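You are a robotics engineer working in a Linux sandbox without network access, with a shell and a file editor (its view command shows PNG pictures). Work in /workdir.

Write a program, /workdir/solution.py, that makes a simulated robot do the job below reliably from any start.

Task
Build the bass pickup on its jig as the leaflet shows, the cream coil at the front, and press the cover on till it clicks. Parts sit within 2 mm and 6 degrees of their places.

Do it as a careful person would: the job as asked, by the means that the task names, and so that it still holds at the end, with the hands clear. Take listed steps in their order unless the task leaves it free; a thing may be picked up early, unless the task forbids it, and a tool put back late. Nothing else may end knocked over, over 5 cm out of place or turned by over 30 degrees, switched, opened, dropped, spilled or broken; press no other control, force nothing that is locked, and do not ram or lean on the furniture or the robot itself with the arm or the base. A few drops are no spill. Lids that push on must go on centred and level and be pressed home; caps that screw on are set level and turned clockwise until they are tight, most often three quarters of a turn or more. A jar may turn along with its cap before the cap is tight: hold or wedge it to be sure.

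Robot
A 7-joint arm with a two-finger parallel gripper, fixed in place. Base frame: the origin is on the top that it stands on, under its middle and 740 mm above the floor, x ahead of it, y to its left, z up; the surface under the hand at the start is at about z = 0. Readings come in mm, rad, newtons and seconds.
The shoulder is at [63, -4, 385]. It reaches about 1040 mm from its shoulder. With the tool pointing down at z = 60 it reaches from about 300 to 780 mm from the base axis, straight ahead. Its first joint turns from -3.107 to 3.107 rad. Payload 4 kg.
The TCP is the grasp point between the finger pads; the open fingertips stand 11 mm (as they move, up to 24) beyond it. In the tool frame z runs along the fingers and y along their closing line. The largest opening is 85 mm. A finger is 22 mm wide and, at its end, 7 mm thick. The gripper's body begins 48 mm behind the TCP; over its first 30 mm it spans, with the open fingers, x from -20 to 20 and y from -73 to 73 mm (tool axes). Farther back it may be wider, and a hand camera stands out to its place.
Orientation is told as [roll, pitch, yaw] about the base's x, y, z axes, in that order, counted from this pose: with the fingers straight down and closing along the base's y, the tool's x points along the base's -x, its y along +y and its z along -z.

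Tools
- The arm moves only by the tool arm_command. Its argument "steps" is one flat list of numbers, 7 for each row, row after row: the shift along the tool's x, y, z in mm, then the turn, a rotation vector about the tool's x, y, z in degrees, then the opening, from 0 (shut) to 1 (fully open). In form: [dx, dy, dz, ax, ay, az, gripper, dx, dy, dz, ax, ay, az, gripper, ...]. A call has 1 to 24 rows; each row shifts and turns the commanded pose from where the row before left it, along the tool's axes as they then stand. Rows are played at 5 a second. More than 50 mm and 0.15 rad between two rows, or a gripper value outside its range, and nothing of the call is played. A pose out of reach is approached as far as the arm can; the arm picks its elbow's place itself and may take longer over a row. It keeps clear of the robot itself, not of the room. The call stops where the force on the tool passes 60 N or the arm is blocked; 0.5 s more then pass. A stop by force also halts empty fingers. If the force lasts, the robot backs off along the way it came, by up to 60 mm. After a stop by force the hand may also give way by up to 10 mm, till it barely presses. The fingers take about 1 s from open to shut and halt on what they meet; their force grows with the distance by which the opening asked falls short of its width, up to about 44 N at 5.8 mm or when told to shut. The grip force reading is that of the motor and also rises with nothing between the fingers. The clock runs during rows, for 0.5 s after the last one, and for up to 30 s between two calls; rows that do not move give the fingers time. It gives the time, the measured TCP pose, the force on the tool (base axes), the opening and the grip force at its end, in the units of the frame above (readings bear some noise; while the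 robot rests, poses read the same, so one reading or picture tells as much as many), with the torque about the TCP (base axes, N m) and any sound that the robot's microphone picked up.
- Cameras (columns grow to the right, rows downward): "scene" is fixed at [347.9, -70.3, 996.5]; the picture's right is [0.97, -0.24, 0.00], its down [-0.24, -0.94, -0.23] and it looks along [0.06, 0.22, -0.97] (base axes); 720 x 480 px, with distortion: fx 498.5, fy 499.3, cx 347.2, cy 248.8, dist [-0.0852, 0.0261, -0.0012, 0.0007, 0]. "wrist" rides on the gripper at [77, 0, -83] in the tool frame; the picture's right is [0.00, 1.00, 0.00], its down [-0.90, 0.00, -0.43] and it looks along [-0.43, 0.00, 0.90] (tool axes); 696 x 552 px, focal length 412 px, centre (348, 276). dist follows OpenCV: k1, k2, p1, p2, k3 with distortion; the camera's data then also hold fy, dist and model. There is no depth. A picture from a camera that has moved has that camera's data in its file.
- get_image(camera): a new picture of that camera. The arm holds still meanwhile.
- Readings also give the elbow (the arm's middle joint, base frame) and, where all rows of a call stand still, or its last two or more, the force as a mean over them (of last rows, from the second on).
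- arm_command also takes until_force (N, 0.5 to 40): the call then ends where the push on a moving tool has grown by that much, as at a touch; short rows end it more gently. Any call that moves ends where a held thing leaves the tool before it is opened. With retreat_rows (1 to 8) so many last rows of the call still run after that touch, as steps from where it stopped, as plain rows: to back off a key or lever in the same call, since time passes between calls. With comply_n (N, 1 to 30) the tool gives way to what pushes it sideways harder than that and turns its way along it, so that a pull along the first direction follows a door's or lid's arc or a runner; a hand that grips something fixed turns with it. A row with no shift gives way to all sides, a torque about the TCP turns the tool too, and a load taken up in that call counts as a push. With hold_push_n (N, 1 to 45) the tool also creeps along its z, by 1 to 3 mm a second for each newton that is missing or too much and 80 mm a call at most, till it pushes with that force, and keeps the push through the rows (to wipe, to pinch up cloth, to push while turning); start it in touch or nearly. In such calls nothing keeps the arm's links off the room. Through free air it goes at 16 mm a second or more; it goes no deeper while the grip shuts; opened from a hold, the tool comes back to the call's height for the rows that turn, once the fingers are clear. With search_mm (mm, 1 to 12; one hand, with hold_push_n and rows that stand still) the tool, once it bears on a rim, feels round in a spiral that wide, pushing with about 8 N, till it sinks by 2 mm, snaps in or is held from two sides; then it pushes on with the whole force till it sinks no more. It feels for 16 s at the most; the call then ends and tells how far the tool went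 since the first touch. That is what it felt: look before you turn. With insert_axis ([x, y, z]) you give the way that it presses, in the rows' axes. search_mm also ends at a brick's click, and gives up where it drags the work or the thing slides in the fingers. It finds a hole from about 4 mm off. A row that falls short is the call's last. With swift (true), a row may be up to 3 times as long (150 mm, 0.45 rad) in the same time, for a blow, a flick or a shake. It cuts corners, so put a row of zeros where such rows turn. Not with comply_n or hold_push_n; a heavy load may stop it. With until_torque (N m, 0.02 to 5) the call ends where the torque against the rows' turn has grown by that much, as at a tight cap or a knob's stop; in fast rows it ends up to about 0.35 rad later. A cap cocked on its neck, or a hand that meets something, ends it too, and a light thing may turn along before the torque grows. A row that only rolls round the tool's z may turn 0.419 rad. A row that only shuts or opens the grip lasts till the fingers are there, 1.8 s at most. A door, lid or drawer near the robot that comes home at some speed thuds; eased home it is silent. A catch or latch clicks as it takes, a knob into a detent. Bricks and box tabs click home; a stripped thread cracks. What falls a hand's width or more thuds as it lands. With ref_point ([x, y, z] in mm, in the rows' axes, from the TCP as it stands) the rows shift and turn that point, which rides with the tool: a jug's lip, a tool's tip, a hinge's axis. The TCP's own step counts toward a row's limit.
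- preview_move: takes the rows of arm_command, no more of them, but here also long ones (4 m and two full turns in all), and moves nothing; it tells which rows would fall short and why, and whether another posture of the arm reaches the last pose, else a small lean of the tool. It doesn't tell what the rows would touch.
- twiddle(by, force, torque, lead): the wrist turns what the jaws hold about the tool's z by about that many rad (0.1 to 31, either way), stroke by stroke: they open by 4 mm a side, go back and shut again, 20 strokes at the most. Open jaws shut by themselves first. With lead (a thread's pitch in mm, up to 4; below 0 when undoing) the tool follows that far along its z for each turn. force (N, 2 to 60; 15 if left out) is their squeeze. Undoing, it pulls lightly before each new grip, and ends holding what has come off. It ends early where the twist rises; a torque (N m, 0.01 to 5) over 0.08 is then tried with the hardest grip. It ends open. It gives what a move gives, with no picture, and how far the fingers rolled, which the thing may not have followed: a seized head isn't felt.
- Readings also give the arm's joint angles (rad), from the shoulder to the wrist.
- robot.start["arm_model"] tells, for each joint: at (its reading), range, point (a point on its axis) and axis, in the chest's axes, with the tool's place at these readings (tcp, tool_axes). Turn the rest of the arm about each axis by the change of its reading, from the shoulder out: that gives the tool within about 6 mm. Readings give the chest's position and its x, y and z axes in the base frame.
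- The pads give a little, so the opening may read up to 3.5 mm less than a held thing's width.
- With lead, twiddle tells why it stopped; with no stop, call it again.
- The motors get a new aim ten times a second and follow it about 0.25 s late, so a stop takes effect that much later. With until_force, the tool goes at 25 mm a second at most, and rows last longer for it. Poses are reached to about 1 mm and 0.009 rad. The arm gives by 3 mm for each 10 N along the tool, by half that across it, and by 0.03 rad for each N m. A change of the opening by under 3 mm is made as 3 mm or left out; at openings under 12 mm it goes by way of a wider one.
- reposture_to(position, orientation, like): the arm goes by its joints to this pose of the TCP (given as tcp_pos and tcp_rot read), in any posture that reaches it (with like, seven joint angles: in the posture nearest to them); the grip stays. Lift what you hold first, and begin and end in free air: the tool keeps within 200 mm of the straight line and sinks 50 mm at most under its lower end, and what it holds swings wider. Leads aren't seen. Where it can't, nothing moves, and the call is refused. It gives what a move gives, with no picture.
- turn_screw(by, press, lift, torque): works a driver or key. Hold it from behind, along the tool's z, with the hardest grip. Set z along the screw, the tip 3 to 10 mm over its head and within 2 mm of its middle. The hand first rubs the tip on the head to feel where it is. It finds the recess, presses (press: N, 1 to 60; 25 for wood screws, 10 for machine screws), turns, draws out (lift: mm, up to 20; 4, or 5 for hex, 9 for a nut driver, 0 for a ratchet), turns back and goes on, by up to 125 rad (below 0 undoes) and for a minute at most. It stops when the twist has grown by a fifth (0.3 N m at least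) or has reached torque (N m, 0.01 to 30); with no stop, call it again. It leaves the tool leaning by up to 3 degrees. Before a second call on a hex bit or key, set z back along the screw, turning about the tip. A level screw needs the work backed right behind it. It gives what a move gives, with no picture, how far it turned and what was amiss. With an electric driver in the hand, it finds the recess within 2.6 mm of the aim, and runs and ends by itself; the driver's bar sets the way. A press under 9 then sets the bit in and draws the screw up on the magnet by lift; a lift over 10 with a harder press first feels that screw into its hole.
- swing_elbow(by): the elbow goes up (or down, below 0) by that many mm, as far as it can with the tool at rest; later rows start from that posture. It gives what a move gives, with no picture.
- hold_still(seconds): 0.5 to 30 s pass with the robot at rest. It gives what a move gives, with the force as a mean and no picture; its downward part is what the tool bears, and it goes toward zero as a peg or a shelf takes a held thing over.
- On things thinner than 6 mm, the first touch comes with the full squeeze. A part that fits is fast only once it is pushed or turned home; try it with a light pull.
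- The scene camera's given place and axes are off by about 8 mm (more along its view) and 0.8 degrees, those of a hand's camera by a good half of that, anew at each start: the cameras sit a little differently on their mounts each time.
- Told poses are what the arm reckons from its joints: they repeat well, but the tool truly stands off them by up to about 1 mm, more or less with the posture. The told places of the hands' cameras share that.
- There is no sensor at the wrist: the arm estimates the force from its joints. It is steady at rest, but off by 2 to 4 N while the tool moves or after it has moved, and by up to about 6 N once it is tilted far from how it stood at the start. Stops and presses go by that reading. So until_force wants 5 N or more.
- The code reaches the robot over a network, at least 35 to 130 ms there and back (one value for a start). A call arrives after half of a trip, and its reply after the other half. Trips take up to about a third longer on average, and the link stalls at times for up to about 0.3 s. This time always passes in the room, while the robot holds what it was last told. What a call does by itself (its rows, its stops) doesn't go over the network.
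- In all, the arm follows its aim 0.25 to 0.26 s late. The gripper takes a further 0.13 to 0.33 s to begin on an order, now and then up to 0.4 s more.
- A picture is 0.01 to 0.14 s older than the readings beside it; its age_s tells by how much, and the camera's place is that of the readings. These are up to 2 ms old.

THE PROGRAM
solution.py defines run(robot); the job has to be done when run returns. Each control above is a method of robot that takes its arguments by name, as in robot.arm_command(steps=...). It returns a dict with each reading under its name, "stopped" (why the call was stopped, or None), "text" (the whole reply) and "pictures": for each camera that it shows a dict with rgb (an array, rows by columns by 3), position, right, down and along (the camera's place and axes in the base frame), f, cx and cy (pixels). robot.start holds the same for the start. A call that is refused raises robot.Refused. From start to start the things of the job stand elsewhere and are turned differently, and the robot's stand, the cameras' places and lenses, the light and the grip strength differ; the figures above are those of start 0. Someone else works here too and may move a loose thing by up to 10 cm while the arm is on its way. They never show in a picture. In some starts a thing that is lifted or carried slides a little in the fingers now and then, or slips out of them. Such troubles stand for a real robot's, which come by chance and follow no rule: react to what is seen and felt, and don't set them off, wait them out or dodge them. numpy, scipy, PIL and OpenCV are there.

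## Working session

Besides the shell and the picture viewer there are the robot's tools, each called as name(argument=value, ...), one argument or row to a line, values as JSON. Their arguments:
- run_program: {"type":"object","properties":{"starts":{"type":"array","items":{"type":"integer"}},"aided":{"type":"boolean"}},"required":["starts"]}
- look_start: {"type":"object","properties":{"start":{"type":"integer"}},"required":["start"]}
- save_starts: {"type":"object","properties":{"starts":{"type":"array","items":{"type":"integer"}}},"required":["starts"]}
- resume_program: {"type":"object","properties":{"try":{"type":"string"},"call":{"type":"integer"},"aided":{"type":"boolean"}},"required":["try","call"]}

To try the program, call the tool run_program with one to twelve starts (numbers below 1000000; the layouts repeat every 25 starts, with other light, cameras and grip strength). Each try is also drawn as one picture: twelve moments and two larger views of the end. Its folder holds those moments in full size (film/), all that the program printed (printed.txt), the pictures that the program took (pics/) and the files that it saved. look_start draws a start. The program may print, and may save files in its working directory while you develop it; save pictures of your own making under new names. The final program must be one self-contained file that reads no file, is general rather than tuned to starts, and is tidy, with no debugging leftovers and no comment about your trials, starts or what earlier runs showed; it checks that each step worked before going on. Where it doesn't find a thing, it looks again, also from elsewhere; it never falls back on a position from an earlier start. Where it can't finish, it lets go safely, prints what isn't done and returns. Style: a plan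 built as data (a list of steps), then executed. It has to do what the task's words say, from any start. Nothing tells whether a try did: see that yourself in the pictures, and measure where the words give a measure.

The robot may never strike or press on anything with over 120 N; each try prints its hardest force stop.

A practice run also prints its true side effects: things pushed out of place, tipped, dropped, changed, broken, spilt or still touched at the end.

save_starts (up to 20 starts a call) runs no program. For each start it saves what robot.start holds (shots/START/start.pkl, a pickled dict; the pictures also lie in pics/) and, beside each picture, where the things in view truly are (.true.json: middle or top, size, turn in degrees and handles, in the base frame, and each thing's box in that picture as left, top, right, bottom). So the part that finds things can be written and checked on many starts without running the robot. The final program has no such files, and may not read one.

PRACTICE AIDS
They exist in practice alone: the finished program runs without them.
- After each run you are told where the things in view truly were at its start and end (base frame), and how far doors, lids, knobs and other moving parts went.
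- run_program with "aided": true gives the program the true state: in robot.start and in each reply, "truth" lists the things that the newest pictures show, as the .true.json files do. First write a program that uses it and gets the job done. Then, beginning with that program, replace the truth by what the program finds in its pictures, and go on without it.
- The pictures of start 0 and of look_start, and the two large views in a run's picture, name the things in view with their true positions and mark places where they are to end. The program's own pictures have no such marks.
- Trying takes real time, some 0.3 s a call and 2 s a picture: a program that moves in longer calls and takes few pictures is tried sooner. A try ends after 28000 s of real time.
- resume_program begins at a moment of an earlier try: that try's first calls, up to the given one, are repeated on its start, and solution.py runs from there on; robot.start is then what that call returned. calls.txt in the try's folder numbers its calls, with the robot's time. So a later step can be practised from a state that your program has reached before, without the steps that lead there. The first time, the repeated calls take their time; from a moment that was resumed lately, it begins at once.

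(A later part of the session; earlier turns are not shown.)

```bash
cd /workdir && cat dev/core.py dev/arm.py dev/bench.py dev/shapes.py
```

```text
import copy
import functools
import itertools
import math
from collections import namedtuple

import cv2
import numpy as np
from scipy import fft, ndimage
from scipy.spatial.transform import Rotation

rad = math.radians
UP = np.array([0.0, 0.0, 1.0])
DOWN = np.diag([-1.0, 1.0, -1.0])
SIDES = (1, -1)
QUARTERS = [(s, t) for s in SIDES for t in SIDES]


def turn(vector):
    return Rotation.from_rotvec(vector).as_matrix()


def turn_z(angle):
    return turn([0.0, 0.0, angle])


def rotvec(matrix):
    return Rotation.from_matrix(matrix).as_rotvec()


def unit(vector):
    return vector / np.maximum(np.linalg.norm(vector, axis=-1, keepdims=True), 1e-9)


def wrap(angle, period=2 * math.pi):
    return (angle + period / 2) % period - period / 2


class Pose:
    """A rigid frame: `a @ b` chains frames, `a(points)` maps points out of the frame."""

    def __init__(self, pos=(0, 0, 0), rot=None):
        self.pos = np.array(pos, float)
        self.rot = np.eye(3) if rot is None else np.array(rot, float)

    def __matmul__(self, other):
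        return Pose(self(other.pos), self.rot @ other.rot)

    def __call__(self, points):
        return np.asarray(points, float) @ self.rot.T + self.pos

    def inv(self):
        return Pose(-self.rot.T @ self.pos, self.rot.T)

    def shifted(self, shift):
        return Pose(self.pos + shift, self.rot)

    def raised(self, height):
        return self.shifted(UP * height)

    def nudged(self, step):
        return Pose(self.pos + step[:3], turn(step[3:]) @ self.rot)

    @property
    def yaw(self):
        return math.atan2(self.rot[1, 0], self.rot[0, 0])

    @property
    def tilt(self):
        return math.acos(min(1.0, abs(self.rot[2, 2])))


def flat(x, y, z=0.0, yaw=0.0):
    return Pose((x, y, z), turn_z(yaw))

import pickle, time  #dbg
LOG = []  #dbg
def trace(*a):  #dbg
    with open('trace.txt', 'a') as f: print(*a, file=f)  #dbg
def pp(p): return '(%.2f %.2f %.2f | %.2f %.2f %.2f)' % (*p.pos, *np.degrees(Rotation.from_matrix(p.rot).as_euler('xyz')))  #dbg
np.set_printoptions(precision=2, suppress=True, linewidth=200)  #dbg
class Spy:  #dbg
    def __init__(self, robot): self.robot, self.n, self.start, self.Refused = robot, 0, robot.start, robot.Refused  #dbg
    def __getattr__(self, name):  #dbg
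        def call(**k):  #dbg
            r = getattr(self.robot, name)(**k); self.n += 1  #dbg
            extra = [l for l in r['text'].split('\n') if l.split(':')[0] not in r or l.startswith('sound')] if name != 'get_image' else []  #dbg
            if r.get('heard'): trace('   heard', self.n, r['heard'])  #dbg
            if extra or (r['stopped'] and 'as much as was asked' not in r['stopped']): trace('   !', self.n, r.get('time'), r['stopped'], [l for l in extra if l != r['stopped']], {a: b for a, b in r.items() if 'search' in a or 'sound' in a})  #dbg
            return r  #dbg
        return call  #dbg
def checkpoint(b, step, tool=None):  #dbg
    P = lambda p: None if p is None else (p.pos, p.rot)  #dbg
    T = lambda ts: [(t.kind.name, P(t.pose)) for t in ts if t]  #dbg
    g = getattr(b, 'grasp', None)  #dbg
    pickle.dump(dict(jig=P(b.bench.jig), leaflet=P(b.bench.leaflet), hue=b.bench.hue, mount=P(b.arm.mount), aim=P(b.arm.aim), opening=b.arm.opening, loose=T(b.bench.loose), built=T(b.bench.built), held=T([b.held]), grasp=g and (P(g.tool), P(g.held), g.kind.name, *g[3:]), step=PLAN.index(step), tool=P(tool)), open('state_%d.pkl' % b.robot.n, 'wb'))  #dbg
    trace('  ckpt', b.robot.n)  #dbg


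# ---------------------------------------------------------------- moving the arm

class Setback(Exception):
    """A move or a check went wrong; the step starts over, after a look round the place if one is given."""

    def __init__(self, reason, place=None):
        super().__init__(reason)
        self.place = place


def rows_along(curve, step=42.0):
    """Cuts a curve of poses, given for 0 to 1, into rows that the arm accepts."""
    count = 1
    while True:
        poses = [curve(k / count) for k in range(count + 1)]
        moves = [a.inv() @ b for a, b in zip(poses, poses[1:])]
        excess = max(max(np.linalg.norm(move.pos) / step, np.linalg.norm(rotvec(move.rot)) / 0.14) for move in moves)
        if excess <= 1.0001:
            return poses[1:]
        count = math.ceil(count * excess)


def line(start, goal, step=42.0):
    change = np.r_[goal.pos - start.pos, rotvec(goal.rot @ start.rot.T)]
    return rows_along(lambda share: start.nudged(change * share), step)


def through(poses, step):
    return [pose for start, goal in zip(poses, poses[1:]) for pose in line(start, goal, step)]


def sweep(start, goal, last_joint, bow):
    """A path that never winds the wrist past its end: straight for bow 0, round the first joint for bow 1."""
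    first, last = polar(start), polar(goal)
    first[5] = last_joint - math.pi + wrap(first[5] - last_joint + math.pi)
    last[0] = first[0] + wrap(last[0] - first[0])

    def curve(share):
        values = first + (last - first) * share
        pos = bow * from_polar(*values).pos + (1 - bow) * (start.pos + (goal.pos - start.pos) * share)
        return from_polar(*polar(Pose(pos, DOWN))[:3], *values[3:])
    return rows_along(curve)


class Arm:
    def __init__(self, robot):
        self.robot = robot
        self.opening = FULL_OPENING
        self.clicked = False
        self.read(robot.start)
        self.aim, self.lately = self.pose, self.pose.pos
        self.mount = self.pose.inv() @ camera_of(robot.start["pictures"]["wrist"])

    def read(self, reply):
        self.reply = reply
        self.pose = Pose(reply["tcp_pos"], Rotation.from_euler("xyz", reply["tcp_rot"]).as_matrix() @ DOWN)
        self.width = reply["gripper_width"]
        self.force = np.array(reply["force"])
        self.joints = np.array(reply["joint angles"])
        self.clicked |= any(sound in str(reply.get("heard")) for sound in ("snap", "click"))

    def play(self, path, **options):
        """Sends a path as rows, and tells whether the arm got to its end. A number in it sets the opening.

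        `lately` keeps the place a few rows back, since a loss is noticed only that much later.
        """
        for first in range(0, len(path), 24):
            steps, trail = [], [self.aim.pos]
            for item in path[first:first + 24]:
                pose, self.opening = (item, self.opening) if isinstance(item, Pose) else (self.aim, min(item, FULL_OPENING))
                move = self.aim.inv() @ pose
                steps += [*move.pos, *np.degrees(rotvec(move.rot)), self.opening / FULL_OPENING]
                self.aim = pose
                trail.append(pose.pos)
            self.read(self.robot.arm_command(steps=[float(value) for value in steps], **options))
            self.lately = trail[max(0, np.linalg.norm(np.array(trail) - self.pose.pos, axis=1).argmin() - 3)]
            if self.reply["stopped"] or np.linalg.norm(self.pose.pos - self.aim.pos) > 25:
                trace('   short', self.reply['stopped'], self.pose.pos - self.aim.pos, self.joints) if not options else None  #dbg
                turned = np.abs(np.reshape(steps, (-1, 7))[:, 3:6]).max() > 0.5
                self.aim = Pose(self.pose.pos, self.pose.rot if turned else self.aim.rot)
                self.opening = min(self.width, FULL_OPENING) if self.opening else 0.0
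                return False
        return True

    def move(self, path):
        if not self.play(path):
            raise Setback("the arm was stopped on its way")

    def glide(self, path):
        """Moves through free air, and draws the aim toward where the arm has come to rest."""
        self.move(path + path[-1:])
        self.aim = self.aim.nudged(np.r_[0.7 * (self.pose.pos - self.aim.pos), 0.5 * rotvec(self.pose.rot @ self.aim.rot.T)])

    def feel(self, path, force):
        """Follows a straight path till the tool touches something."""
        start, way = self.aim, unit(path[-1].pos - self.aim.pos)
        if not self.play(path, until_force=force):
            self.aim = start.shifted(way * ((self.pose.pos - start.pos) @ way))

    def relaxed(self):
        """The aim at which the tool stays where it is and presses on nothing."""
        return Pose(self.pose.pos, self.aim.rot)

    def raise_elbow(self):
        """Brings the elbow back up where it has drifted sideways."""
        upright = posture(self.pose)
        sag = 0 if upright is None else SHOULDER_HEIGHT + UPPER_ARM * math.cos(upright[1]) - self.reply["elbow"][2]
        if sag > 25:
            self.read(self.robot.swing_elbow(by=float(sag)))
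            self.aim = self.pose

    def unflip(self):
        """Brings a wrist that has flipped over back to its usual posture; for free air only."""
        self.read(self.robot.reposture_to(position=self.reply["tcp_pos"], orientation=self.reply["tcp_rot"],
                                          like=posture(self.pose).tolist()))
        self.aim = self.pose

    def look(self):
        reply = self.robot.get_image(camera="wrist")
        LOG.append(dict(cam='wrist', jpg=None, pic={k: v for k, v in reply['pictures']['wrist'].items()}, reply={k: v for k, v in self.reply.items() if k != 'pictures'}, truth=reply.get('truth'), mount=(self.mount.pos, self.mount.rot)))  #dbg
        trace('  pic', len(LOG) - 1, 't', self.reply['time'])  #dbg
        return View(reply["pictures"]["wrist"], self.pose, self.mount, self.width)


# ---------------------------------------------------------------- the bench

LEAFLET_TOP, LEAFLET_SLOPE, LEAFLET_HALF, LEAFLET_DEPTH = 270.0, rad(55), 210.0, 90.0
STATION_LEFT, STATION_RIGHT, NEIGHBOUR_LEAFLET = -300.0, 400.0, 172.0
OVER_ALL = 305.0
GAZE = np.array([-math.sin(rad(18)), 0.0, math.cos(rad(18))])


class Bench:
    """What is known of the room: the jig (its y points away from its front), the leaflet behind it, the other things."""

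    def __init__(self):
        self.jig = None
        self.leaflet = None
        self.leaflet_half = np.inf
        self.hue = None
        self.fixed = []
        self.loose = []
        self.built = []

    @property
    def things(self):
        return self.fixed + self.built + self.loose

    def besides(self, thing):
        return [other for other in self.things if other is not thing]

    def on_work(self, thing):
        return (np.abs(self.jig.inv()(thing.pose.pos) - (0, 0, 50)) < (70, 35, 28)).all()

    def on_station(self, points, margin=0.0):
        """Which points lie in the free room of this station: before the sloping leaflets and short of the bench's end."""
        points = np.atleast_2d(points)
        u, v, z = self.jig.inv()(points).T
        slope = np.where(z < LEAFLET_TOP, np.maximum(z, 0) / math.tan(LEAFLET_SLOPE), np.inf) - margin
        aside, behind, _ = self.leaflet.inv()(points).T
        return (behind < slope + LEAFLET_DEPTH * (np.abs(aside) > self.leaflet_half + margin)) & (u < STATION_RIGHT - margin) \
            & ((u > STATION_LEFT + margin) | (v < NEIGHBOUR_LEAFLET + slope))

    def centre_leaflet(self, views):
        """Finds the leaflet's ends, as the stretch over which the pictures show its foot against the table."""
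        aside = np.arange(-400.0, 400.0, 4.0)
        paper, table = (self.leaflet(np.outer(aside, (1, 0, 0)) + offset) for offset in ((0, 5, 7), (0, -8, 0)))
        votes = count = 0
        for view in views:
            contrast = np.subtract(*tint_of(sample(view.image, view.project(np.array([paper, table]))))) * (2, 2, 1)
            seen = view.shows(paper) & view.shows(table)
            votes, count = votes + seen * np.clip(np.linalg.norm(contrast, axis=1) - 0.15, -0.1, 0.1), count + seen
        stretch = ndimage.uniform_filter1d(votes / np.maximum(count, 1), round(LEAFLET_HALF / 2), mode="constant")
        self.leaflet, self.leaflet_half = self.leaflet @ flat(aside[np.argmax(stretch)], 0), LEAFLET_HALF + 12
        sheet = Shape([np.zeros((0, 9))], [block(self.leaflet_half, 160, 0.5)])
        self.fixed = [Thing(Kind("leaflet", sheet, None), self.leaflet @ Pose(rot=turn([LEAFLET_SLOPE, 0, 0])) @ flat(0, 162))]

    def hits(self, points, margin, ignored=None):
        """The things that come within a margin of the points."""
        low = points[points[:, 2] < 70]
        return [thing for thing in self.besides(ignored)
                if len(low) and np.abs(low - thing.pose.pos).max(1).min() < 110
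                and inside(thing.shape.boxes, thing.pose.inv()(low), margin).any()]

    def passes(self, tool, opening, floor):
        """Whether the arm reaches the pose with its hand above a floor and clear of the room."""
        if posture(tool) is None:
            return False
        hand = tool(hand_skin(round(opening)))
        points = np.vstack([hand, tool(corners_of(finger_boxes(opening)[[0, 4]]).reshape(-1, 3))])
        if self.leaflet is None:
            return points[:, 2].min() > LEAFLET_TOP and not inside(STAND_BOXES, points, 8).any()
        return hand[:, 2].min() > floor and self.on_station(points, 4).all() and not inside(STAND_BOXES, points, 6).any()

    def allows(self, tool, opening, floor=10.0):
        """The same for a pose to work at, where the last joint must also be well short of its end."""
        return abs(polar(tool)[5] + math.pi) < 2.3 and self.passes(tool, opening, floor)

    def viewpoint(self, target, distance, twist=-math.pi, lean=0.0):
        """A tool pose from which the wrist camera sees the target, as near as can be to this twist and outward lean."""
        options = [(abs(more_lean) + 0.25 * abs(more_twist) + 0.1 * farther, more_lean, more_twist, farther)
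                   for more_lean in range(-48, 61, 12) for more_twist in range(-120, 121, 30) for farther in (0, 40, 90)]
        for _, more_lean, more_twist, farther in sorted(options):
            rot = from_polar(azimuth(target), 1, 0, 0, -lean - rad(more_lean), twist + rad(more_twist)).rot
            tool = Pose(target - rot @ (CAMERA.pos + GAZE * (distance + farther)), rot)
            if tool.pos[2] > 85 and np.linalg.norm(tool.pos[:2] - AXIS) > 200 and self.allows(tool, FULL_OPENING, 70):
                return tool
        return None

    def route(self, start, goal, last_joint, opening, height):
        """Rows from one pose to another: up, across with the TCP at a height or over it, and down."""
        for level in (height, height + 50, height + 120, max(height, OVER_ALL)):
            first, last = (pose.raised(max(0.0, level - pose.pos[2])) for pose in (start, goal))
            for bow in (0.0, 0.5, 1.0):
                rows = sweep(first, last, last_joint, bow)
                if all(self.passes(pose, opening, 56) for pose in rows):
                    return line(start, first) + rows + line(last, goal)
        return None


# ---------------------------------------------------------------- the things, in mm, each about the middle of its foot

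HOLES = (-28.5, -9.5, 9.5, 28.5)
ROW = 11.65
JIG_TOP = 25.6


def slab(hx, hy, top, *more_edges):
    return Shape([rectangle(hx, hy, top, least=8), rectangle(hx, hy, 0.0, 1, least=8), *more_edges], [block(hx, hy, top)])


JIG = Shape([rectangle(79.8, 47.8, 11.4), rectangle(62.7, 18.7, JIG_TOP), rectangle(62.7, 18.7, 11.4, 1)]
            + [ring(56 * s, 0, 35.0, 1.17) for s in SIDES],
            [block(79.8, 47.8, 11.4), block(62.7, 18.7, JIG_TOP)] + [block(1.8, 1.8, 34.5, x=56 * s) for s in SIDES],
            [rod(56 * s, 0, 2.52, JIG_TOP, 32.5) for s in SIDES])

PLATE = Shape([rectangle(47.5, 27.3, 2.7), rectangle(47.5, 27.3, 0.0, 1), rectangle(44.0, 25.0, 5.9),
               rectangle(41.08, 5.38, 5.9), rectangle(41.08, 5.38, 2.95, -1)]
              + [rectangle(41.08, 3.0, 5.9, y=20.9 * s) for s in SIDES]
              + [ring(56 * s, 0, 2.95, 2.72) for s in SIDES]
              + [stroke((63 * s, -8, 2.95), (63 * s, 8, 2.95), pitch=1.5) for s in SIDES]
              + [stroke((48 * s, 8.04 * t, 2.95), (63 * s, 8.04 * t, 2.95), pitch=1.5) for s, t in QUARTERS]
              + [ring(x, ROW * s, 5.9, 4.97) for x in HOLES for s in SIDES],
              [block(47.5, 27.3, 2.7), block(63, 8, 2.7), block(43.8, 24.8, 2.9)]
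              + [block(43.8, 6.2, 5.7, y=ROW * s) for s in SIDES]
              + [block(1.3, 1.3, 19, x=39.5 * s, y=ROW * t) for s, t in QUARTERS],
              [rod(39.5 * s, ROW * t, 1.29, 6.0, 16.0) for s, t in QUARTERS])

COIL = Shape([oval(32.55, 11.3, 11.0)] + [ring(x, 0, 11.0, 4.8) for x in HOLES]
             + [ring(39.5 * s, 0, 11.0, 1.53) for s in SIDES],
             [block(35, 11.2, 10.9), block(40, 8.3, 10.9), block(43.2, 3.7, 10.9)])

COVER = Shape([rectangle(46.7, 27.3, 23.0), rectangle(42.5, 21.9, 23.0), rectangle(46.7, 27.3, 0.0, 1)],
              [block(46.6, 2.6, 22.9, y=24.6 * s) for s in SIDES] + [block(2.0, 27.2, 22.9, x=44.6 * s) for s in SIDES])

POLE = Shape([ring(0, 0, 23.0, 3.9, pitch=1.0), ring(0, 0, 22.15, 4.75, side=0.5), ring(0, 0, 0.85, 4.75, side=1, pitch=1.2)],
             [block(4.3, 1.8, 22.1), block(1.8, 4.3, 22.1), block(3.3, 3.3, 22.1), block(2.7, 2.7, 22.9)],
             [rod(0, 0, 4.75, 0.8, 22.2)])
LYING_POLE = Shape([moved(ring(0, 0, 22.15, 4.75, side=0.5, pitch=1.0), Pose((-11.5 * s, 0, 4.75), turn([0, s * math.pi / 2, 0])))
                    for s in SIDES], [block(10.5, 3.3, 8.05, 1.45), block(10.5, 1.5, 9.2)],
                   [(np.array([-10.7, 0, 4.75]), np.array([10.7, 0, 4.75]), 4.75)], rectangle(11.5, 4.75, 4.75, pitch=1.5))

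BAR = slab(40.5, 4.95, 10.0)
SPACER = slab(40.4, 2.42, 10.0)
FLAT_SPACER = slab(40.4, 4.95, 4.9)
LEANING_SPACER = Shape([moved(rectangle(40.4, half, rise, least=8), Pose((0, 0, 2.3), turn([rad(roll), 0, 0])))
                        for half, rise, roll in ((4.95, 2.45, -28), (2.45, 4.95, 62), (2.45, 4.95, -118))],
                       [block(40.3, 3.5, 3.0), block(40.3, 1.5, 5.0, y=-2)], outline=rectangle(40.4, 5.5, 2.0))
SLOTTED_BLOCK = slab(52, 46, 12.0, rectangle(41, 5.5, 12.0))
POLE_BLOCK = slab(64, 34, 16.0)
PLATE_BLOCK = slab(50, 18, 16.0)
TRAY = slab(62.5, 52.5, 22.0)
SLOTS = {SLOTTED_BLOCK: (-34, 0, 34), PLATE: (-20.9, 0, 20.9)}
LEAFLET_FOOT = Shape([stroke((-190, 0, 1), (190, 0, 1))])
```

```bash
cd /workdir && cat dev/find.py dev/lib.py dev/inj.py; cat dev/t2.sh dev/st.sh
```

```text
# ---------------------------------------------------------------- telling things apart

class Kind:
    """One way a thing may lie: its shape, its tint against the table's, and the heights at which to seek it."""

    def __init__(self, name, shape, tint, count=1, heights=(0,), least=0.5, part=None):
        self.name, self.shape, self.tint, self.count, self.heights, self.least = name, shape, tint, count, heights, least
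        self.part = part or name
        self.toppled = part is not None
        self.spread = {STEEL: (0.15, 0.22, 2.0), BRASS: (0.1, 0.15, 2.0)}.get(tint, (0.1, 0.15, 0.5))


class Thing:
    def __init__(self, kind, pose, score=1.0):
        self.kind, self.shape, self.pose, self.score = kind, kind.shape, pose, score
        self.failed_grasps = []


WOOD, MAPLE, STEEL, BRASS = (0.25, 0.37, 0.25), (0.16, 0.29, 0.55), (0.06, 0.08, 0.3), (0.24, 0.68, 0.1)
ANY_REST = (0, 9, 12, 15)
KINDS = {kind.name: kind for kind in (
    Kind("base plate", PLATE, BRASS, least=0.35),
    Kind("cover", COVER, STEEL),
    Kind("slotted block", SLOTTED_BLOCK, WOOD, least=0.4),
    Kind("pole block", POLE_BLOCK, WOOD, least=0.4),
    Kind("plate block", PLATE_BLOCK, WOOD, least=0.35),
    Kind("tray", TRAY, (0.87, 0.09, -0.2), least=0.2),
    Kind("cream coil", COIL, (0.10, 0.22, 0.5), heights=ANY_REST, least=0.35),
    Kind("black coil", COIL, (0.07, 0.05, -0.65), heights=ANY_REST, least=0.35),
    Kind("bar", BAR, (0.04, 0.02, -0.45), heights=ANY_REST, least=0.4),
    Kind("spacer", SPACER, MAPLE, count=2, heights=ANY_REST),
    Kind("pole piece", POLE, STEEL, count=8, heights=ANY_REST, least=0.38),
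    Kind("lying pole piece", LYING_POLE, STEEL, count=8, heights=ANY_REST, least=0.42, part="pole piece"),
    Kind("flat spacer", FLAT_SPACER, MAPLE, count=2, heights=(0, 12, 15), least=0.52, part="spacer"),
    Kind("leaning spacer", LEANING_SPACER, MAPLE, count=2, heights=(12,), least=0.5, part="spacer"))}


def tint_of(rgb):
    """Colour as the logarithms of red over green, green over blue, and brightness."""
    logs = np.log(rgb + 6)
    return np.stack([logs[..., 0] - logs[..., 1], logs[..., 1] - logs[..., 2], logs.mean(-1)], -1)


def table_tint(view, hue):
    """The table's tint in this picture: the hue is the camera's own, the brightness changes with the exposure."""
    tints = tint_of(view.image[::6, ::6][view.clear[::6, ::6] > 0])
    off = np.linalg.norm(tints[:, :2] - hue, axis=1)
    return np.r_[hue, np.median(tints[off <= max(0.035, np.quantile(off, 0.03)), 2])]


def top_points(shape):
    """Points spread over the top faces of a shape."""
    shares = np.array([(x, y, 1) for x in np.linspace(0.1, 0.9, 7) for y in (0.25, 0.5, 0.75)])
    return np.vstack([low + shares * (high - low) for low, high in shape.boxes])


def nearest_views(views, pose, count=4):
    showing = [view for view in views if view.shows(pose.pos[None])[0]]
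    return sorted(showing, key=lambda view: np.linalg.norm(view.camera.pos - pose.pos))[:count]


def tint_fits(thing, views, hue, others, leeway=1.0):
    points = thing.pose(top_points(thing.shape))
    tints = [tint_of(sample(view.image, view.project(points[seen])[None]))[0] - table_tint(view, hue)
             for view in views for seen in [in_sight(view, points, others)] if seen.any()]
    return bool(tints) and np.linalg.norm((np.median(np.vstack(tints), 0) - thing.kind.tint) / thing.kind.spread) < leeway


def overlaps(thing, other):
    points = other.pose.inv()(thing.pose(top_points(thing.shape) * (1, 1, 0.4 if thing.kind.tint is WOOD else 0.7)))
    return inside(other.shape.boxes, points, np.array([1.5, 1.5, 8 if thing.kind.part == other.kind.part else -0.5])).mean() > 0.2


def is_borne(thing, others):
    """Whether the table or another thing lies right under it."""
    under = thing.pose(top_points(thing.shape) * (1, 1, 0)) - 1.5 * UP
    return under[:, 2].min() < 1.5 or any(inside(other.shape.boxes, other.pose.inv()(under), 1.0).any() for other in others)


def lies_in_slot(thing, others):
    for other in others:
        local = other.pose.inv() @ thing.pose
        if abs(local.pos[0]) < 8 and abs(wrap(local.yaw, math.pi)) < 0.08 \
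                and any(abs(local.pos[1] - y) < 4.5 for y in SLOTS.get(other.shape, ())):
            return True
    return False


def seek_plate(kind, chart, hue, others):
    """The plate may lean on something: fits it to the brass-coloured patch from a range of tilts."""
    def brass(view, image, seen):
        return tint_of(image)[..., 1] - hue[1] > 0.5
    patches = ndimage.label(ndimage.gaussian_filter(chart.blend(10.0, brass) + np.zeros(chart.size), 2) > 0.4)[0]
    sizes = np.bincount(patches.ravel())[1:] * chart.cell ** 2
    for label in np.flatnonzero((sizes > 2000) & (sizes < 12000)):
        points = chart.ground[patches == label + 1, :2]
        x, y = np.linalg.eigh(np.cov(points.T))[1][:, 1]
        middle = flat(*points.mean(0), 0, math.atan2(y, x))
        views = nearest_views(chart.views, middle)
        tilts = [(0, 0), (14, 0), (-14, 0), (0, 22), (0, -22)] + [(12 * s, 16 * t) for s, t in QUARTERS]
        guesses = [middle @ Pose((0, 0, 12 if any(tilt) else 4), turn(np.radians([tilt[1], tilt[0], 0]))) for tilt in tilts]
        if views:
            pose, score = best_fit(PLATE, guesses, views, ANYHOW, others, (14, 10, 7, 5, 4, 2.5, 1.5))
            shifted = [pose @ flat(dx, dy) for dx, dy in ((0, 0), (7, 0), (-7, 0), (15, 0), (-15, 0), (0, 4), (0, -4))]
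            yield Thing(kind, *best_fit(PLATE, shifted, views, ANYHOW, others))


def refine(shape, guess, views, slack, others, least):
    """Fits a shape from a level guess; where that fits poorly, it may lie tilted, with one end on something."""
    if shape is LEANING_SPACER:
        ways = [guess @ flat(0, y, 0, yaw) for y in (0, 2, -2) for yaw in (0, math.pi)]
        guess, slack = best_fit(shape, ways, views, slack + ROLLING, others, (4, 2.5))[0], slack + ROLLING
    pose, score = fit(shape, guess, views, slack, others, (4, 2.5, 1.5))
    if score > 0.7 * least and shape in (BAR, SPACER, FLAT_SPACER, LEANING_SPACER):
        pose, score = best_fit(shape, along(pose), views, slack, others, (2.5, 1.5))
    if 0.5 * least < score < 0.7 and len(views) > 1 and shape in (BAR, SPACER, FLAT_SPACER, COIL, COVER):
        tilted, better = best_fit(shape, [guess @ Pose(rot=turn([0, pitch, 0])) for pitch in (0.14, -0.14)], views, PROPPED, others)
        if better - 0.15 > score:
            return tilted, better - 0.15
    return flat(*pose.pos, pose.yaw), score


def seek_level(kind, chart, others, plausible, heights, slack=LEVEL_REST):
    if kind.shape is POLE:
        guesses = [guess for z in heights for guess in chart.search(POLE, (z,), 1, 40, 6.0)]
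    else:
        guesses = chart.search(kind.shape, heights, 45, 200, 3.0 if kind.part == "spacer" else 6.0)
    for score, guess in guesses:
        if score > 0.6 * kind.least and plausible(Thing(kind, guess)):
            pose, agreement = refine(kind.shape, guess, nearest_views(chart.views, guess), slack, others, kind.least)
            yield Thing(kind, pose, (score + agreement) / 2)


def find_things(chart, hue, known, wanted, perches):
    """The things that a chart's pictures show besides the known ones, at places that are wanted.

    perches gives, for a part's name, further heights at which to seek it.
    """
    things = list(known)

    def plausible(thing):
        return wanted(thing.pose.pos) and not any(overlaps(thing, other) for other in things) \
            and (thing.shape is not LEANING_SPACER or lies_in_slot(thing, things)) \
            and tint_fits(thing, nearest_views(chart.views, thing.pose), hue, things)

    def missing(kind):
        return sum(thing.kind.part == kind.part for thing in things) < kind.count

    def merit(thing):
        return thing.score - thing.kind.least - 0.25 * (thing.shape is not PLATE and not is_borne(thing, things))

    for part in dict.fromkeys(kind.part for kind in KINDS.values()):
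        seen = [thing for kind in KINDS.values() if kind.part == part and missing(kind)
                for thing in (seek_plate(kind, chart, hue, things) if kind.shape is PLATE
                              else seek_level(kind, chart, things, plausible, kind.heights + perches.get(part, ())))]
        for thing in sorted(seen, key=merit, reverse=True):
            if missing(thing.kind) and merit(thing) > 0 and plausible(thing):
                things.append(thing)
    return things[len(known):]


IN_HAND = np.array([[2.0, 0.25, 1.2], [0.004, 0.05, 0.004]])
BY_POSTS = np.array([[2.0, 0.25, 1.2], [0.004, 0.05, 0.02]])


def find_in_hand(thing, view, width):
    """Where a picture shows the held thing, in the tool's frame, and how well; the pads leave it three freedoms."""
    fingers = Thing(Kind("fingers", Shape([np.zeros((0, 9))], finger_boxes(width - 1.2)), None), view.tool)
    slack = np.sqrt(np.square(BY_POSTS if thing.shape is PLATE else IN_HAND) @ np.square(thing.pose.rot)).ravel()
    guesses = [view.tool @ thing.pose.shifted((guess.pos - thing.pose.pos) * (1, 0, 1) + (0, 0, slide))
               for slide in (0, 3, 6, 9, -3) for guess in along(thing.pose)]
    pose, score = best_fit(thing.shape, guesses, [view.unmasked()], slack, [fingers], doubt=0.018)
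    return view.tool.inv() @ pose, score


def find_again(thing, view, hue, others):
    """The thing as a close picture shows it at or near the place where it was, or None."""
    def plausible(seen):
        return np.linalg.norm(seen.pose.pos - thing.pose.pos) < 12 and tint_fits(seen, [view], hue, others)

    askew = thing.shape is PLATE or thing.pose.tilt > 0.03
    seen = []
    if askew or thing.shape in (FLAT_SPACER, LEANING_SPACER):
        seen.append(Thing(thing.kind, *best_fit(thing.shape, along(thing.pose), [view], AS_BEFORE, others, doubt=0.01 if askew else 0.04)))
    if not askew:
        chart = Chart([view], flat(*thing.pose.pos[:2]), 66, 66, 0.8)
        seen += seek_level(thing.kind, chart, others, plausible, (thing.pose.pos[2],), AS_BEFORE)
    trace('again', thing.kind.name, [(round(s.score, 2), pp(s.pose), plausible(s)) for s in sorted(seen, key=lambda s: -s.score)[:2]])  #dbg
    return max((one for one in seen if one.score > thing.kind.least and plausible(one)), key=lambda one: one.score, default=None)
import pickle,sys,time,json,glob,os
MODS=open('/workdir/dev/ORDER').read().split()
exec(compile(''.join(open(f'/workdir/dev/{n}.py').read() for n in MODS),'/workdir/tmp/all.py','exec'))
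open('/workdir/tmp/all.py','w').write(''.join(open(f'/workdir/dev/{n}.py').read() for n in MODS))
np.set_printoptions(precision=2,suppress=True,linewidth=170)
def trace(*a): print(*a)
def overlay(view,items,zoom=2,pad=25,gamma=1,full=False):
    pts=[];
    for sh,pose in items:
        p,t=sh.seen_from(pose.inv()(view.camera.pos)); p=pose(p); pts.append(view.project(p[view.shows(p)]))
    uv=np.vstack(pts) if pts else np.zeros((0,2))
    if full or not len(uv): lo=np.array([0,0]); hi=np.array([696,552])
    else: lo=np.maximum(uv.min(0)-pad,0).astype(int); hi=(uv.max(0)+pad).astype(int)
    im=cv2.resize(view.rgb[lo[1]:hi[1],lo[0]:hi[0],::-1],None,fx=zoom,fy=zoom,interpolation=cv2.INTER_CUBIC)
    im=(255*(im/255.)**gamma).astype(np.uint8)
    for u in (uv-lo+.5)*zoom-.5: cv2.circle(im,tuple(np.round(u*16).astype(int)),14 if zoom>1.5 else 8,(255,0,255),-1,cv2.LINE_AA,4)
    return im
def sheet(ims,cols,out='/workdir/tmp/a.png'):
    h=max(i.shape[0] for i in ims);w=max(i.shape[1] for i in ims)
    ims=[cv2.copyMakeBorder(i,0,h-i.shape[0],0,w-i.shape[1],0) for i in ims]
    while len(ims)%cols: ims.append(np.zeros_like(ims[0]))
    cv2.imwrite(out,np.vstack([np.hstack(ims[i:i+cols]) for i in range(0,len(ims),cols)]))
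def pp(p): return '(%.2f %.2f %.2f | %.2f %.2f %.2f)'%(*p.pos,*np.degrees(Rotation.from_matrix(p.rot).as_euler('xyz')))
def tool_of(r): return Pose(r["tcp_pos"], Rotation.from_euler("xyz", r["tcp_rot"]).as_matrix() @ DOWN)
def views(run):
    run=f'/workdir/runs/{run}' if os.path.isdir(f'/workdir/runs/{run}') else glob.glob(f'/workdir/runs/{run}*')[0]
    L=pickle.load(open(run+'/log.pkl','rb')); m=Pose(*L[-1]['mount'])
    old=np.linalg.norm(m.pos)<50
    V=[View(l['pic'],tool_of(l['reply']),CAMERA@m if old else m,l['reply']['gripper_width']) for l in L]
    if old:
        g=pickle.load(open(sorted(glob.glob(run+'/state_*.pkl'))[0],'rb'))['jig']
        jig,m,sc=calibrate(Pose(*g),CAMERA@m,[v for v in V[:19] if v.shows(g[0][None])[0]])
        for v in V: v.camera=v.tool@m
        L[0]['jig']=jig; L[0]['score']=sc
    else: L[0]['jig']=Pose(*pickle.load(open(sorted(glob.glob(run+'/state_*.pkl'))[0],'rb'))['jig'])
    L[0]['run']=run; L[0]['mount']=m
    return V,L
def state(L,n=None):
    f=sorted(glob.glob(L[0]['run']+'/state_*.pkl'),key=lambda p:int(p.split('_')[-1][:-4]))
    return pickle.load(open(f[0] if n is None else L[0]['run']+f'/state_{n}.pkl','rb'))
def crop(view,pos,half=60,zoom=3,gamma=1,items=()):
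    c=view.project(np.array(pos,float)); lo=np.clip(c-half,0,[696-2*half,552-2*half]).astype(int); hi=lo+2*half
    im=cv2.resize(view.rgb[lo[1]:hi[1],lo[0]:hi[0],::-1],None,fx=zoom,fy=zoom,interpolation=cv2.INTER_CUBIC)
    im=(255*(im/255.)**gamma).astype(np.uint8)
    for sh,pose in items:
        p,t=sh.seen_from(pose.inv()(view.camera.pos))
        for u in (view.project(pose(p))-lo+.5)*zoom-.5: cv2.circle(im,tuple(np.round(u*16).astype(int)),12,(255,0,255),-1,cv2.LINE_AA,4)
    return im
def truth(l,*names): return [(t['name'],t['centre'],t.get('turn'),t.get('size')) for t in l['truth'] or [] if any(n in t['name'] for n in names)]
def P6(x,y,z,a,b,c): return Pose((x,y,z),Rotation.from_euler('xyz',[a,b,c],degrees=True).as_matrix())
def offline(L,n=None):
    """a Builder without robot, from checkpoint n"""
    s=state(L,n); b=Builder.__new__(Builder); b.bench=Bench(); P=lambda p: None if p is None else Pose(*p)
    T=lambda ts:[Thing(KINDS.get(n) or Kind("jig",JIG,WOOD),P(p)) for n,p in ts]
    b.bench.jig,b.bench.leaflet,b.bench.hue=P(s['jig']),P(s['leaflet']),s['hue']; b.bench.leaflet_half=222; b.empty_spots=[]; b.perches={}
    b.bench.loose,b.bench.built=T(s['loose']),T(s['built'])
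    d=L[0]['jig']@b.bench.built[0].pose.inv()
    for t in b.bench.things: t.pose=d@t.pose
    b.bench.jig=flat(*L[0]['jig'].pos,L[0]['jig'].yaw)
    return b,PLAN[s['step']],s
def events(L,word):
    pic=ck=None
    for line in open(L[0]['run']+'/trace.txt'):
        if line.startswith('  pic'): pic=int(line.split()[1])
        if line.startswith('  ckpt'): ck=int(line.split()[1])
        if line.startswith(word): yield pic,ck,line.strip()
_take, _aim = Builder.take, Builder.aim_at  #dbg
_rng = np.random.default_rng()  #dbg
_P = {'base plate': .5, 'bar': .4, 'spacer': .3, 'cream coil': .5, 'black coil': .4, 'pole piece': .15, 'cover': .5}  #dbg
_Q = {'bar': .3, 'spacer': .3, 'black coil': .3}  #dbg
_n = {}  #dbg
def take_inj(self, thing, grasp):  #dbg
    part = thing.kind.part  #dbg
    if not grasp.direct or _n.get(part, 0) >= 2 or _rng.random() > _P[part]:  #dbg
        return _take(self, thing, grasp)  #dbg
    global lifted  #dbg
    keep = lifted  #dbg
    h = _rng.uniform(22, 55)  #dbg
    lifted = lambda tool: [tool.raised(12), tool.raised(h).nudged(np.r_[0, 0, 0, _rng.normal(0, 0.05, 2), 0])]  #dbg
    try: _take(self, thing, grasp)  #dbg
    finally: lifted = keep  #dbg
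    _n[part] = _n.get(part, 0) + 1  #dbg
    trace('INJ', part, round(h))  #dbg
    self.arm.move([max(12.5, grasp.width + 5)] * 2)  #dbg
    self.arm.move([self.arm.aim.raised(20)])  #dbg
    raise Setback("the arm was stopped on its way")  #dbg
def aim_inj(self, step):  #dbg
    if _n.get(step.part, 0) >= 2 or _rng.random() > _Q.get(step.part, 0):  #dbg
        return _aim(self, step)  #dbg
    _n[step.part] = _n.get(step.part, 0) + 1  #dbg
    def glide(path):  #dbg
        k = _rng.integers(1, len(path) + 1)  #dbg
        self.arm.move(path[:k] + [max(12.5, self.grasp.width + 5)] * 2)  #dbg
        trace('INJ carry', step.part, np.round(self.bench.jig.inv()(self.arm.pose.pos)))  #dbg
        self.arm.move(path[k - 1:k + 3])  #dbg
        raise Setback("the arm was stopped on its way")  #dbg
    self.arm.glide = glide  #dbg
    try: return _aim(self, step)  #dbg
    finally: del self.arm.glide  #dbg
Builder.take, Builder.aim_at = take_inj, aim_inj  #dbg
#!/bin/bash
# t2.sh RUN FROM_DONE [TO_DONE]: trace between two DONE counts, terse
f=$(ls -d /workdir/runs/$1* | head -1)/trace.txt
awk -v a=$2 -v b=${3:-$2} '/^DONE/{n++} n>=a && n<=b' $f | awk '/^  pic/{p=$2; next} {print (p!=""? "#" p " ":"") $0; p=""}' | grep -v "${X:-ckpt\|  base\|  held\|seated\|  peck\|tucked\|  push\|arm was stopped}" | grep -v "stock ${S:-NONE}" | sed 's/; the commanded pose.*one//; s/np.float64//g; s/np.True_//g; s/np.False_/F/g; s/\([0-9]\)\.\([0-9]\)[0-9]\([ )]\)/\1.\2\3/g; s/-0\.0\([ )]\)/0\1/g; s/\([ (]\)0\.0\([ )]\)/\10\2/g; s/\([ (]\)0\.0\([ )]\)/\10\2/g; s/  */ /g; s/ held (.*) \([0-9.]* [0-9.]* [TF]\).*/ \1/; s/pole piece/pole/; s/SETBACK/!!/' | cut -c1-${W:-120}
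#!/bin/bash
# st.sh RUNPREFIX : one block per start with the troubles
for d in /workdir/runs/$1*; do f=$d/trace.txt; echo "== $(basename $d) done $(grep -c DONE $f) pecks $(grep -c peck $f) t $(grep DONE $f | tail -1 | awk '{print $(NF-2)}')"
grep 'SETBACK\|LOST\|Error\|blocked\|astray\|   !\|INJ\|thud' $f | grep -v "held thing left\|arm was stopped" | sed 's/; the commanded pose.*one//; s/SETBACK//; s/  */ /g' | cut -c1-${W:-70} | uniq -c | sed 's/^ *1 //; s/^ *//' | head -${N:-12} | tr '\n' ';'; echo; done
```

```bash
cd /workdir && W=150 dev/t2.sh 029_start104 2 5 | head -110
```

```text
DONE ceramic bar into the middle channel 168.3 call 82
#30 again spacer [((0.8), '(545.0 -138.0 9.5 | 0 0 135.3)', ), ((0.8), '(545.0 -138.0 9.6 | 0 0 135.3)', )]
take spacer tool (545.0 -138.0 39.2 | 0 0 135.3) 4.9 12.5 T
 shut (0 0 0.1 | 0 -0.1 -0.1) 4.8 33.3
INJ carry spacer [-75. 10. 99.]
LOST spacer [ 591.2 -250.8 100. ] [ 622.2 -325.6 70.4]
#34 stock cover 0.8 (829.3 -419.8 0.8 | 0 0 -40.2)
 stock slotted block 0.8 (569.5 -114.2 1.0 | 0 0 -44.7)
 stock plate block 0.8 (725.3 -470.4 -0.2 | 0 0 -45.0)
 stock tray 0.6 (427.8 -56.5 -0.8 | 0 0 -44.9)
 stock cream coil 0.8 (857.8 -314.7 0.9 | 0 0 117.4)
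 stock spacer 0.8 (593.3 -90.0 9.6 | 0 0 -44.7)
 stock pole 0.7 (441.0 -399.2 0.2 | 0 0 -45.0)
 stock pole 0.7 (579.9 -402.5 0 | 0 0 -45.0)
 stock pole 0.7 (513.8 -382.5 0.3 | 0 0 -45.0)
 stock black coil 0.7 (767.5 -252.5 0.5 | 0 0 113.1)
 stock pole block 0.9 (491.4 -208.0 0.4 | 0 0 -45.0)
 stock flat spacer 0.7 (605.2 -237.6 12.1 | 0 0 129.3)
 stock pole 0.8 (515.8 -309.4 0.4 | 0 0 -45.0)
 stock pole 0.7 (527.0 -176.6 0.4 | 0 0 -45.0)
 stock pole 0.7 (655.4 -134.7 0.4 | 0 0 -45.0)
 stock pole 0.7 (591.7 -136.7 9.2 | 0 0 -45.0)
 stock pole 0.7 (658.8 -176.1 0.2 | 0 0 -45.0)
#35 again spacer [((0.8), '(593.1 -89.8 9.6 | 0 0 135.3)', ), ((0.8), '(593.1 -89.8 9.6 | 0 0 135.3)', )]
take spacer tool (593.1 -89.8 39.3 | 0 0 135.3) 4.9 12.5 T
 shut (-0.3 0.9 0 | -0.1 0 0) 5.2 33.1
DONE spacer into the front channel 237.0 call 113
#38 again flat spacer [((0.8), '(604.9 -237.5 12.1 | 0 0 129.2)', ), ((0.7), '(604.9 -237.5 12.1 | 0 0 129.2)', )]
take flat spacer tool (599.9 -231.3 35.1 | 0 0 129.2) 9.9 22 F
 shut (-0.4 0.2 1.4 | -0.1 0.1 -0.1) 10.0 35.6
aside (424.7 -268.7 0.6 | 0 0 143.6)
 down [ 0.7 -0.7 -0.07] [0.2 0.4 1.1]
#40 again flat spacer [((0.9), '(426.1 -269.6 0.5 | 0 0 143.7)', ), ((0.8), '(426.1 -269.6 0.6 | 0 0 143.7)', )]
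take flat spacer tool (421.3 -276.1 16.0 | 0 58.0 -126.2) 80.8 85 F
 shut (0 0.2 1.2 | 0 -0.1 0) 80.9 35.1
aside (396.4 -296.9 0.6 | 0 0 -41.4)
 down [-0.3 -0.9 0.29] [-1.4 -1.1 2.4]
#42 again spacer [((0.9), '(394.0 -300.4 0.5 | 0 0 138.7)', )]
take spacer tool (394.0 -300.4 30.2 | 0 0 138.7) 4.9 17 T
 shut (0 0.2 -0.1 | -0.2 0.1 -0.1) 4.8 33.4
INJ carry spacer [-128. -111. 99.]
LOST spacer [ 467.6 -299.4 100. ] [ 578.3 -297. 99.8]
#46 stock cover 0.8 (829.3 -419.8 0.8 | 0 0 -40.2)
 stock slotted block 0.8 (569.5 -114.2 1.0 | 0 0 -44.7)
 stock plate block 0.8 (725.3 -470.4 -0.2 | 0 0 -45.0)
 stock tray 0.6 (427.8 -56.5 -0.8 | 0 0 -44.9)
 stock cream coil 0.8 (857.8 -314.7 0.9 | 0 0 117.4)
 stock pole 0.7 (579.9 -402.5 0 | 0 0 -45.0)
 stock black coil 0.7 (767.5 -252.5 0.5 | 0 0 113.1)
 stock pole 0.7 (527.0 -176.6 0.4 | 0 0 -45.0)
 stock pole 0.7 (655.4 -134.7 0.4 | 0 0 -45.0)
 stock pole 0.7 (591.7 -136.7 9.2 | 0 0 -45.0)
 stock pole 0.7 (658.8 -176.1 0.2 | 0 0 -45.0)
 stock pole block 0.9 (491.3 -208.1 0.7 | 0 0 -44.9)
 stock spacer 0.8 (466.4 -300.0 0.6 | 0 0 -43.0)
 stock pole 0.7 (515.8 -309.3 0.6 | 0 0 -45.0)
 stock pole 0.7 (441.3 -399.1 0.7 | 0 0 -45.0)
 stock pole 0.7 (514.0 -382.4 0.7 | 0 0 -45.0)
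#47 again spacer [((0.8), '(466.4 -300.0 0.6 | 0 0 136.9)', )]
take spacer tool (466.4 -300.0 30.3 | 0 0 136.9) 4.9 17 T
 shut (0.1 0.4 0.7 | 0 -0.1 -0.2) 4.8 33.4
DONE spacer into the back channel 361.5 call 169
#51 again cream coil [((0.9), '(857.7 -314.6 0.9 | 0 0 117.3)', ), ((0.3), '(862.0 -322.9 0.9 | 0 0 117.3)', )]
take cream coil tool (853.1 -305.8 28.6 | 0 40.0 117.3) 22.6 35 F
 shut (0.2 0.4 0.9 | 0 -0.3 0) 22.4 35.0
aside (424.7 -325.3 0.6 | 0 0 48.2)
 down [ 0.4 0.4 -0.1 ] [-0.4 1.5 0.8]
#53 again cream coil [((0.9), '(425.6 -323.9 0.5 | 0 0 48.4)', )]
take cream coil tool (425.6 -323.9 26.8 | 0 0 -131.5) 22.6 35 T
 shut (-0.1 0 0.6 | -0.1 -0.2 0) 22.4 35.1
 astray (4.2 -1.2 -3.7 | -5.5 1.1 -0.3) 0.42
!! the cream coil is not on its seat
#60 stock cover 0.8 (829.3 -419.8 0.8 | 0 0 -40.2)
 stock slotted block 0.8 (569.5 -114.2 1.0 | 0 0 -44.7)
 stock plate block 0.8 (725.3 -470.4 -0.2 | 0 0 -45.0)
 stock tray 0.6 (427.8 -56.5 -0.8 | 0 0 -44.9)
 stock black coil 0.7 (767.5 -252.5 0.5 | 0 0 113.1)
 stock pole 0.7 (527.0 -176.6 0.4 | 0 0 -45.0)
 stock pole 0.7 (655.4 -134.7 0.4 | 0 0 -45.0)
 stock pole 0.7 (591.7 -136.7 9.2 | 0 0 -45.0)
 stock pole 0.7 (658.8 -176.1 0.2 | 0 0 -45.0)
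 stock pole block 0.9 (491.3 -208.1 0.7 | 0 0 -44.9)
 stock pole 0.7 (441.3 -399.1 0.7 | 0 0 -45.0)
 stock pole 0.7 (514.0 -382.4 0.7 | 0 0 -45.0)
 stock pole 0.7 (515.8 -309.5 0.8 | 0 0 -45.0)
 stock pole 0.7 (580.0 -402.7 0.9 | 0 0 -45.0)
#73 stock cover 0.8 (829.1 -420.0 0.8 | 0 0 -40.2)
 stock slotted block 0.8 (569.1 -114.0 0.3 | 0 0 -44.6)
 stock pole block 0.9 (491.3 -208.3 0.1 | 0 0 -45.0)
 stock plate block 0.8 (725.3 -470.6 0.6 | 0 0 -45.0)
 stock tray 0.7 (427.3 -56.6 -1.1 | 0 0 -44.8)
 stock black coil 0.7 (767.8 -252.5 0.7 | 0 0 113.2)
 stock pole 0.7 (513.9 -382.7 0.5 | 0 0 -45.0)
 stock pole 0.7 (658.6 -176.1 0.4 | 0 0 -45.0)
 stock pole 0.7 (655.2 -134.7 0.4 | 0 0 -45.0)
 stock pole 0.7 (441.1 -399.3 0.5 | 0 0 -45.0)
 stock pole 0.7 (515.6 -309.6 0.2 | 0 0 -45.0)
 stock pole 0.7 (579.8 -402.9 0 | 0 0 -45.0)
 stock pole 0.6 (591.8 -136.7 9.2 | 0 0 -45.0)
 stock pole 0.6 (527.0 -176.8 0.1 | 0 0 -45.0)
!! no cream coil is in sight
#85 stock cover 0.9 (829.4 -419.8 0.8 | 0 0 -40.2)
 stock slotted block 0.9 (569.2 -114.1 0.5 | 0 0 -44.6)
 stock pole block 0.9 (491.2 -208.1 0.5 | 0 0 -44.9)
 stock plate block 0.9 (725.4 -470.4 0.3 | 0 0 -45.0)
 stock tray 0.7 (427.6 -56.8 -0.4 | 0 0 -45.0)
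 stock black coil 0.7 (767.7 -252.4 0.5 | 0 0 113.2)
 stock pole 0.8 (513.8 -382.5 0.7 | 0 0 -45.0)
 stock pole 0.7 (658.6 -176.2 0.4 | 0 0 -45.0)
 stock pole 0.7 (655.2 -134.9 0.5 | 0 0 -45.0)
```

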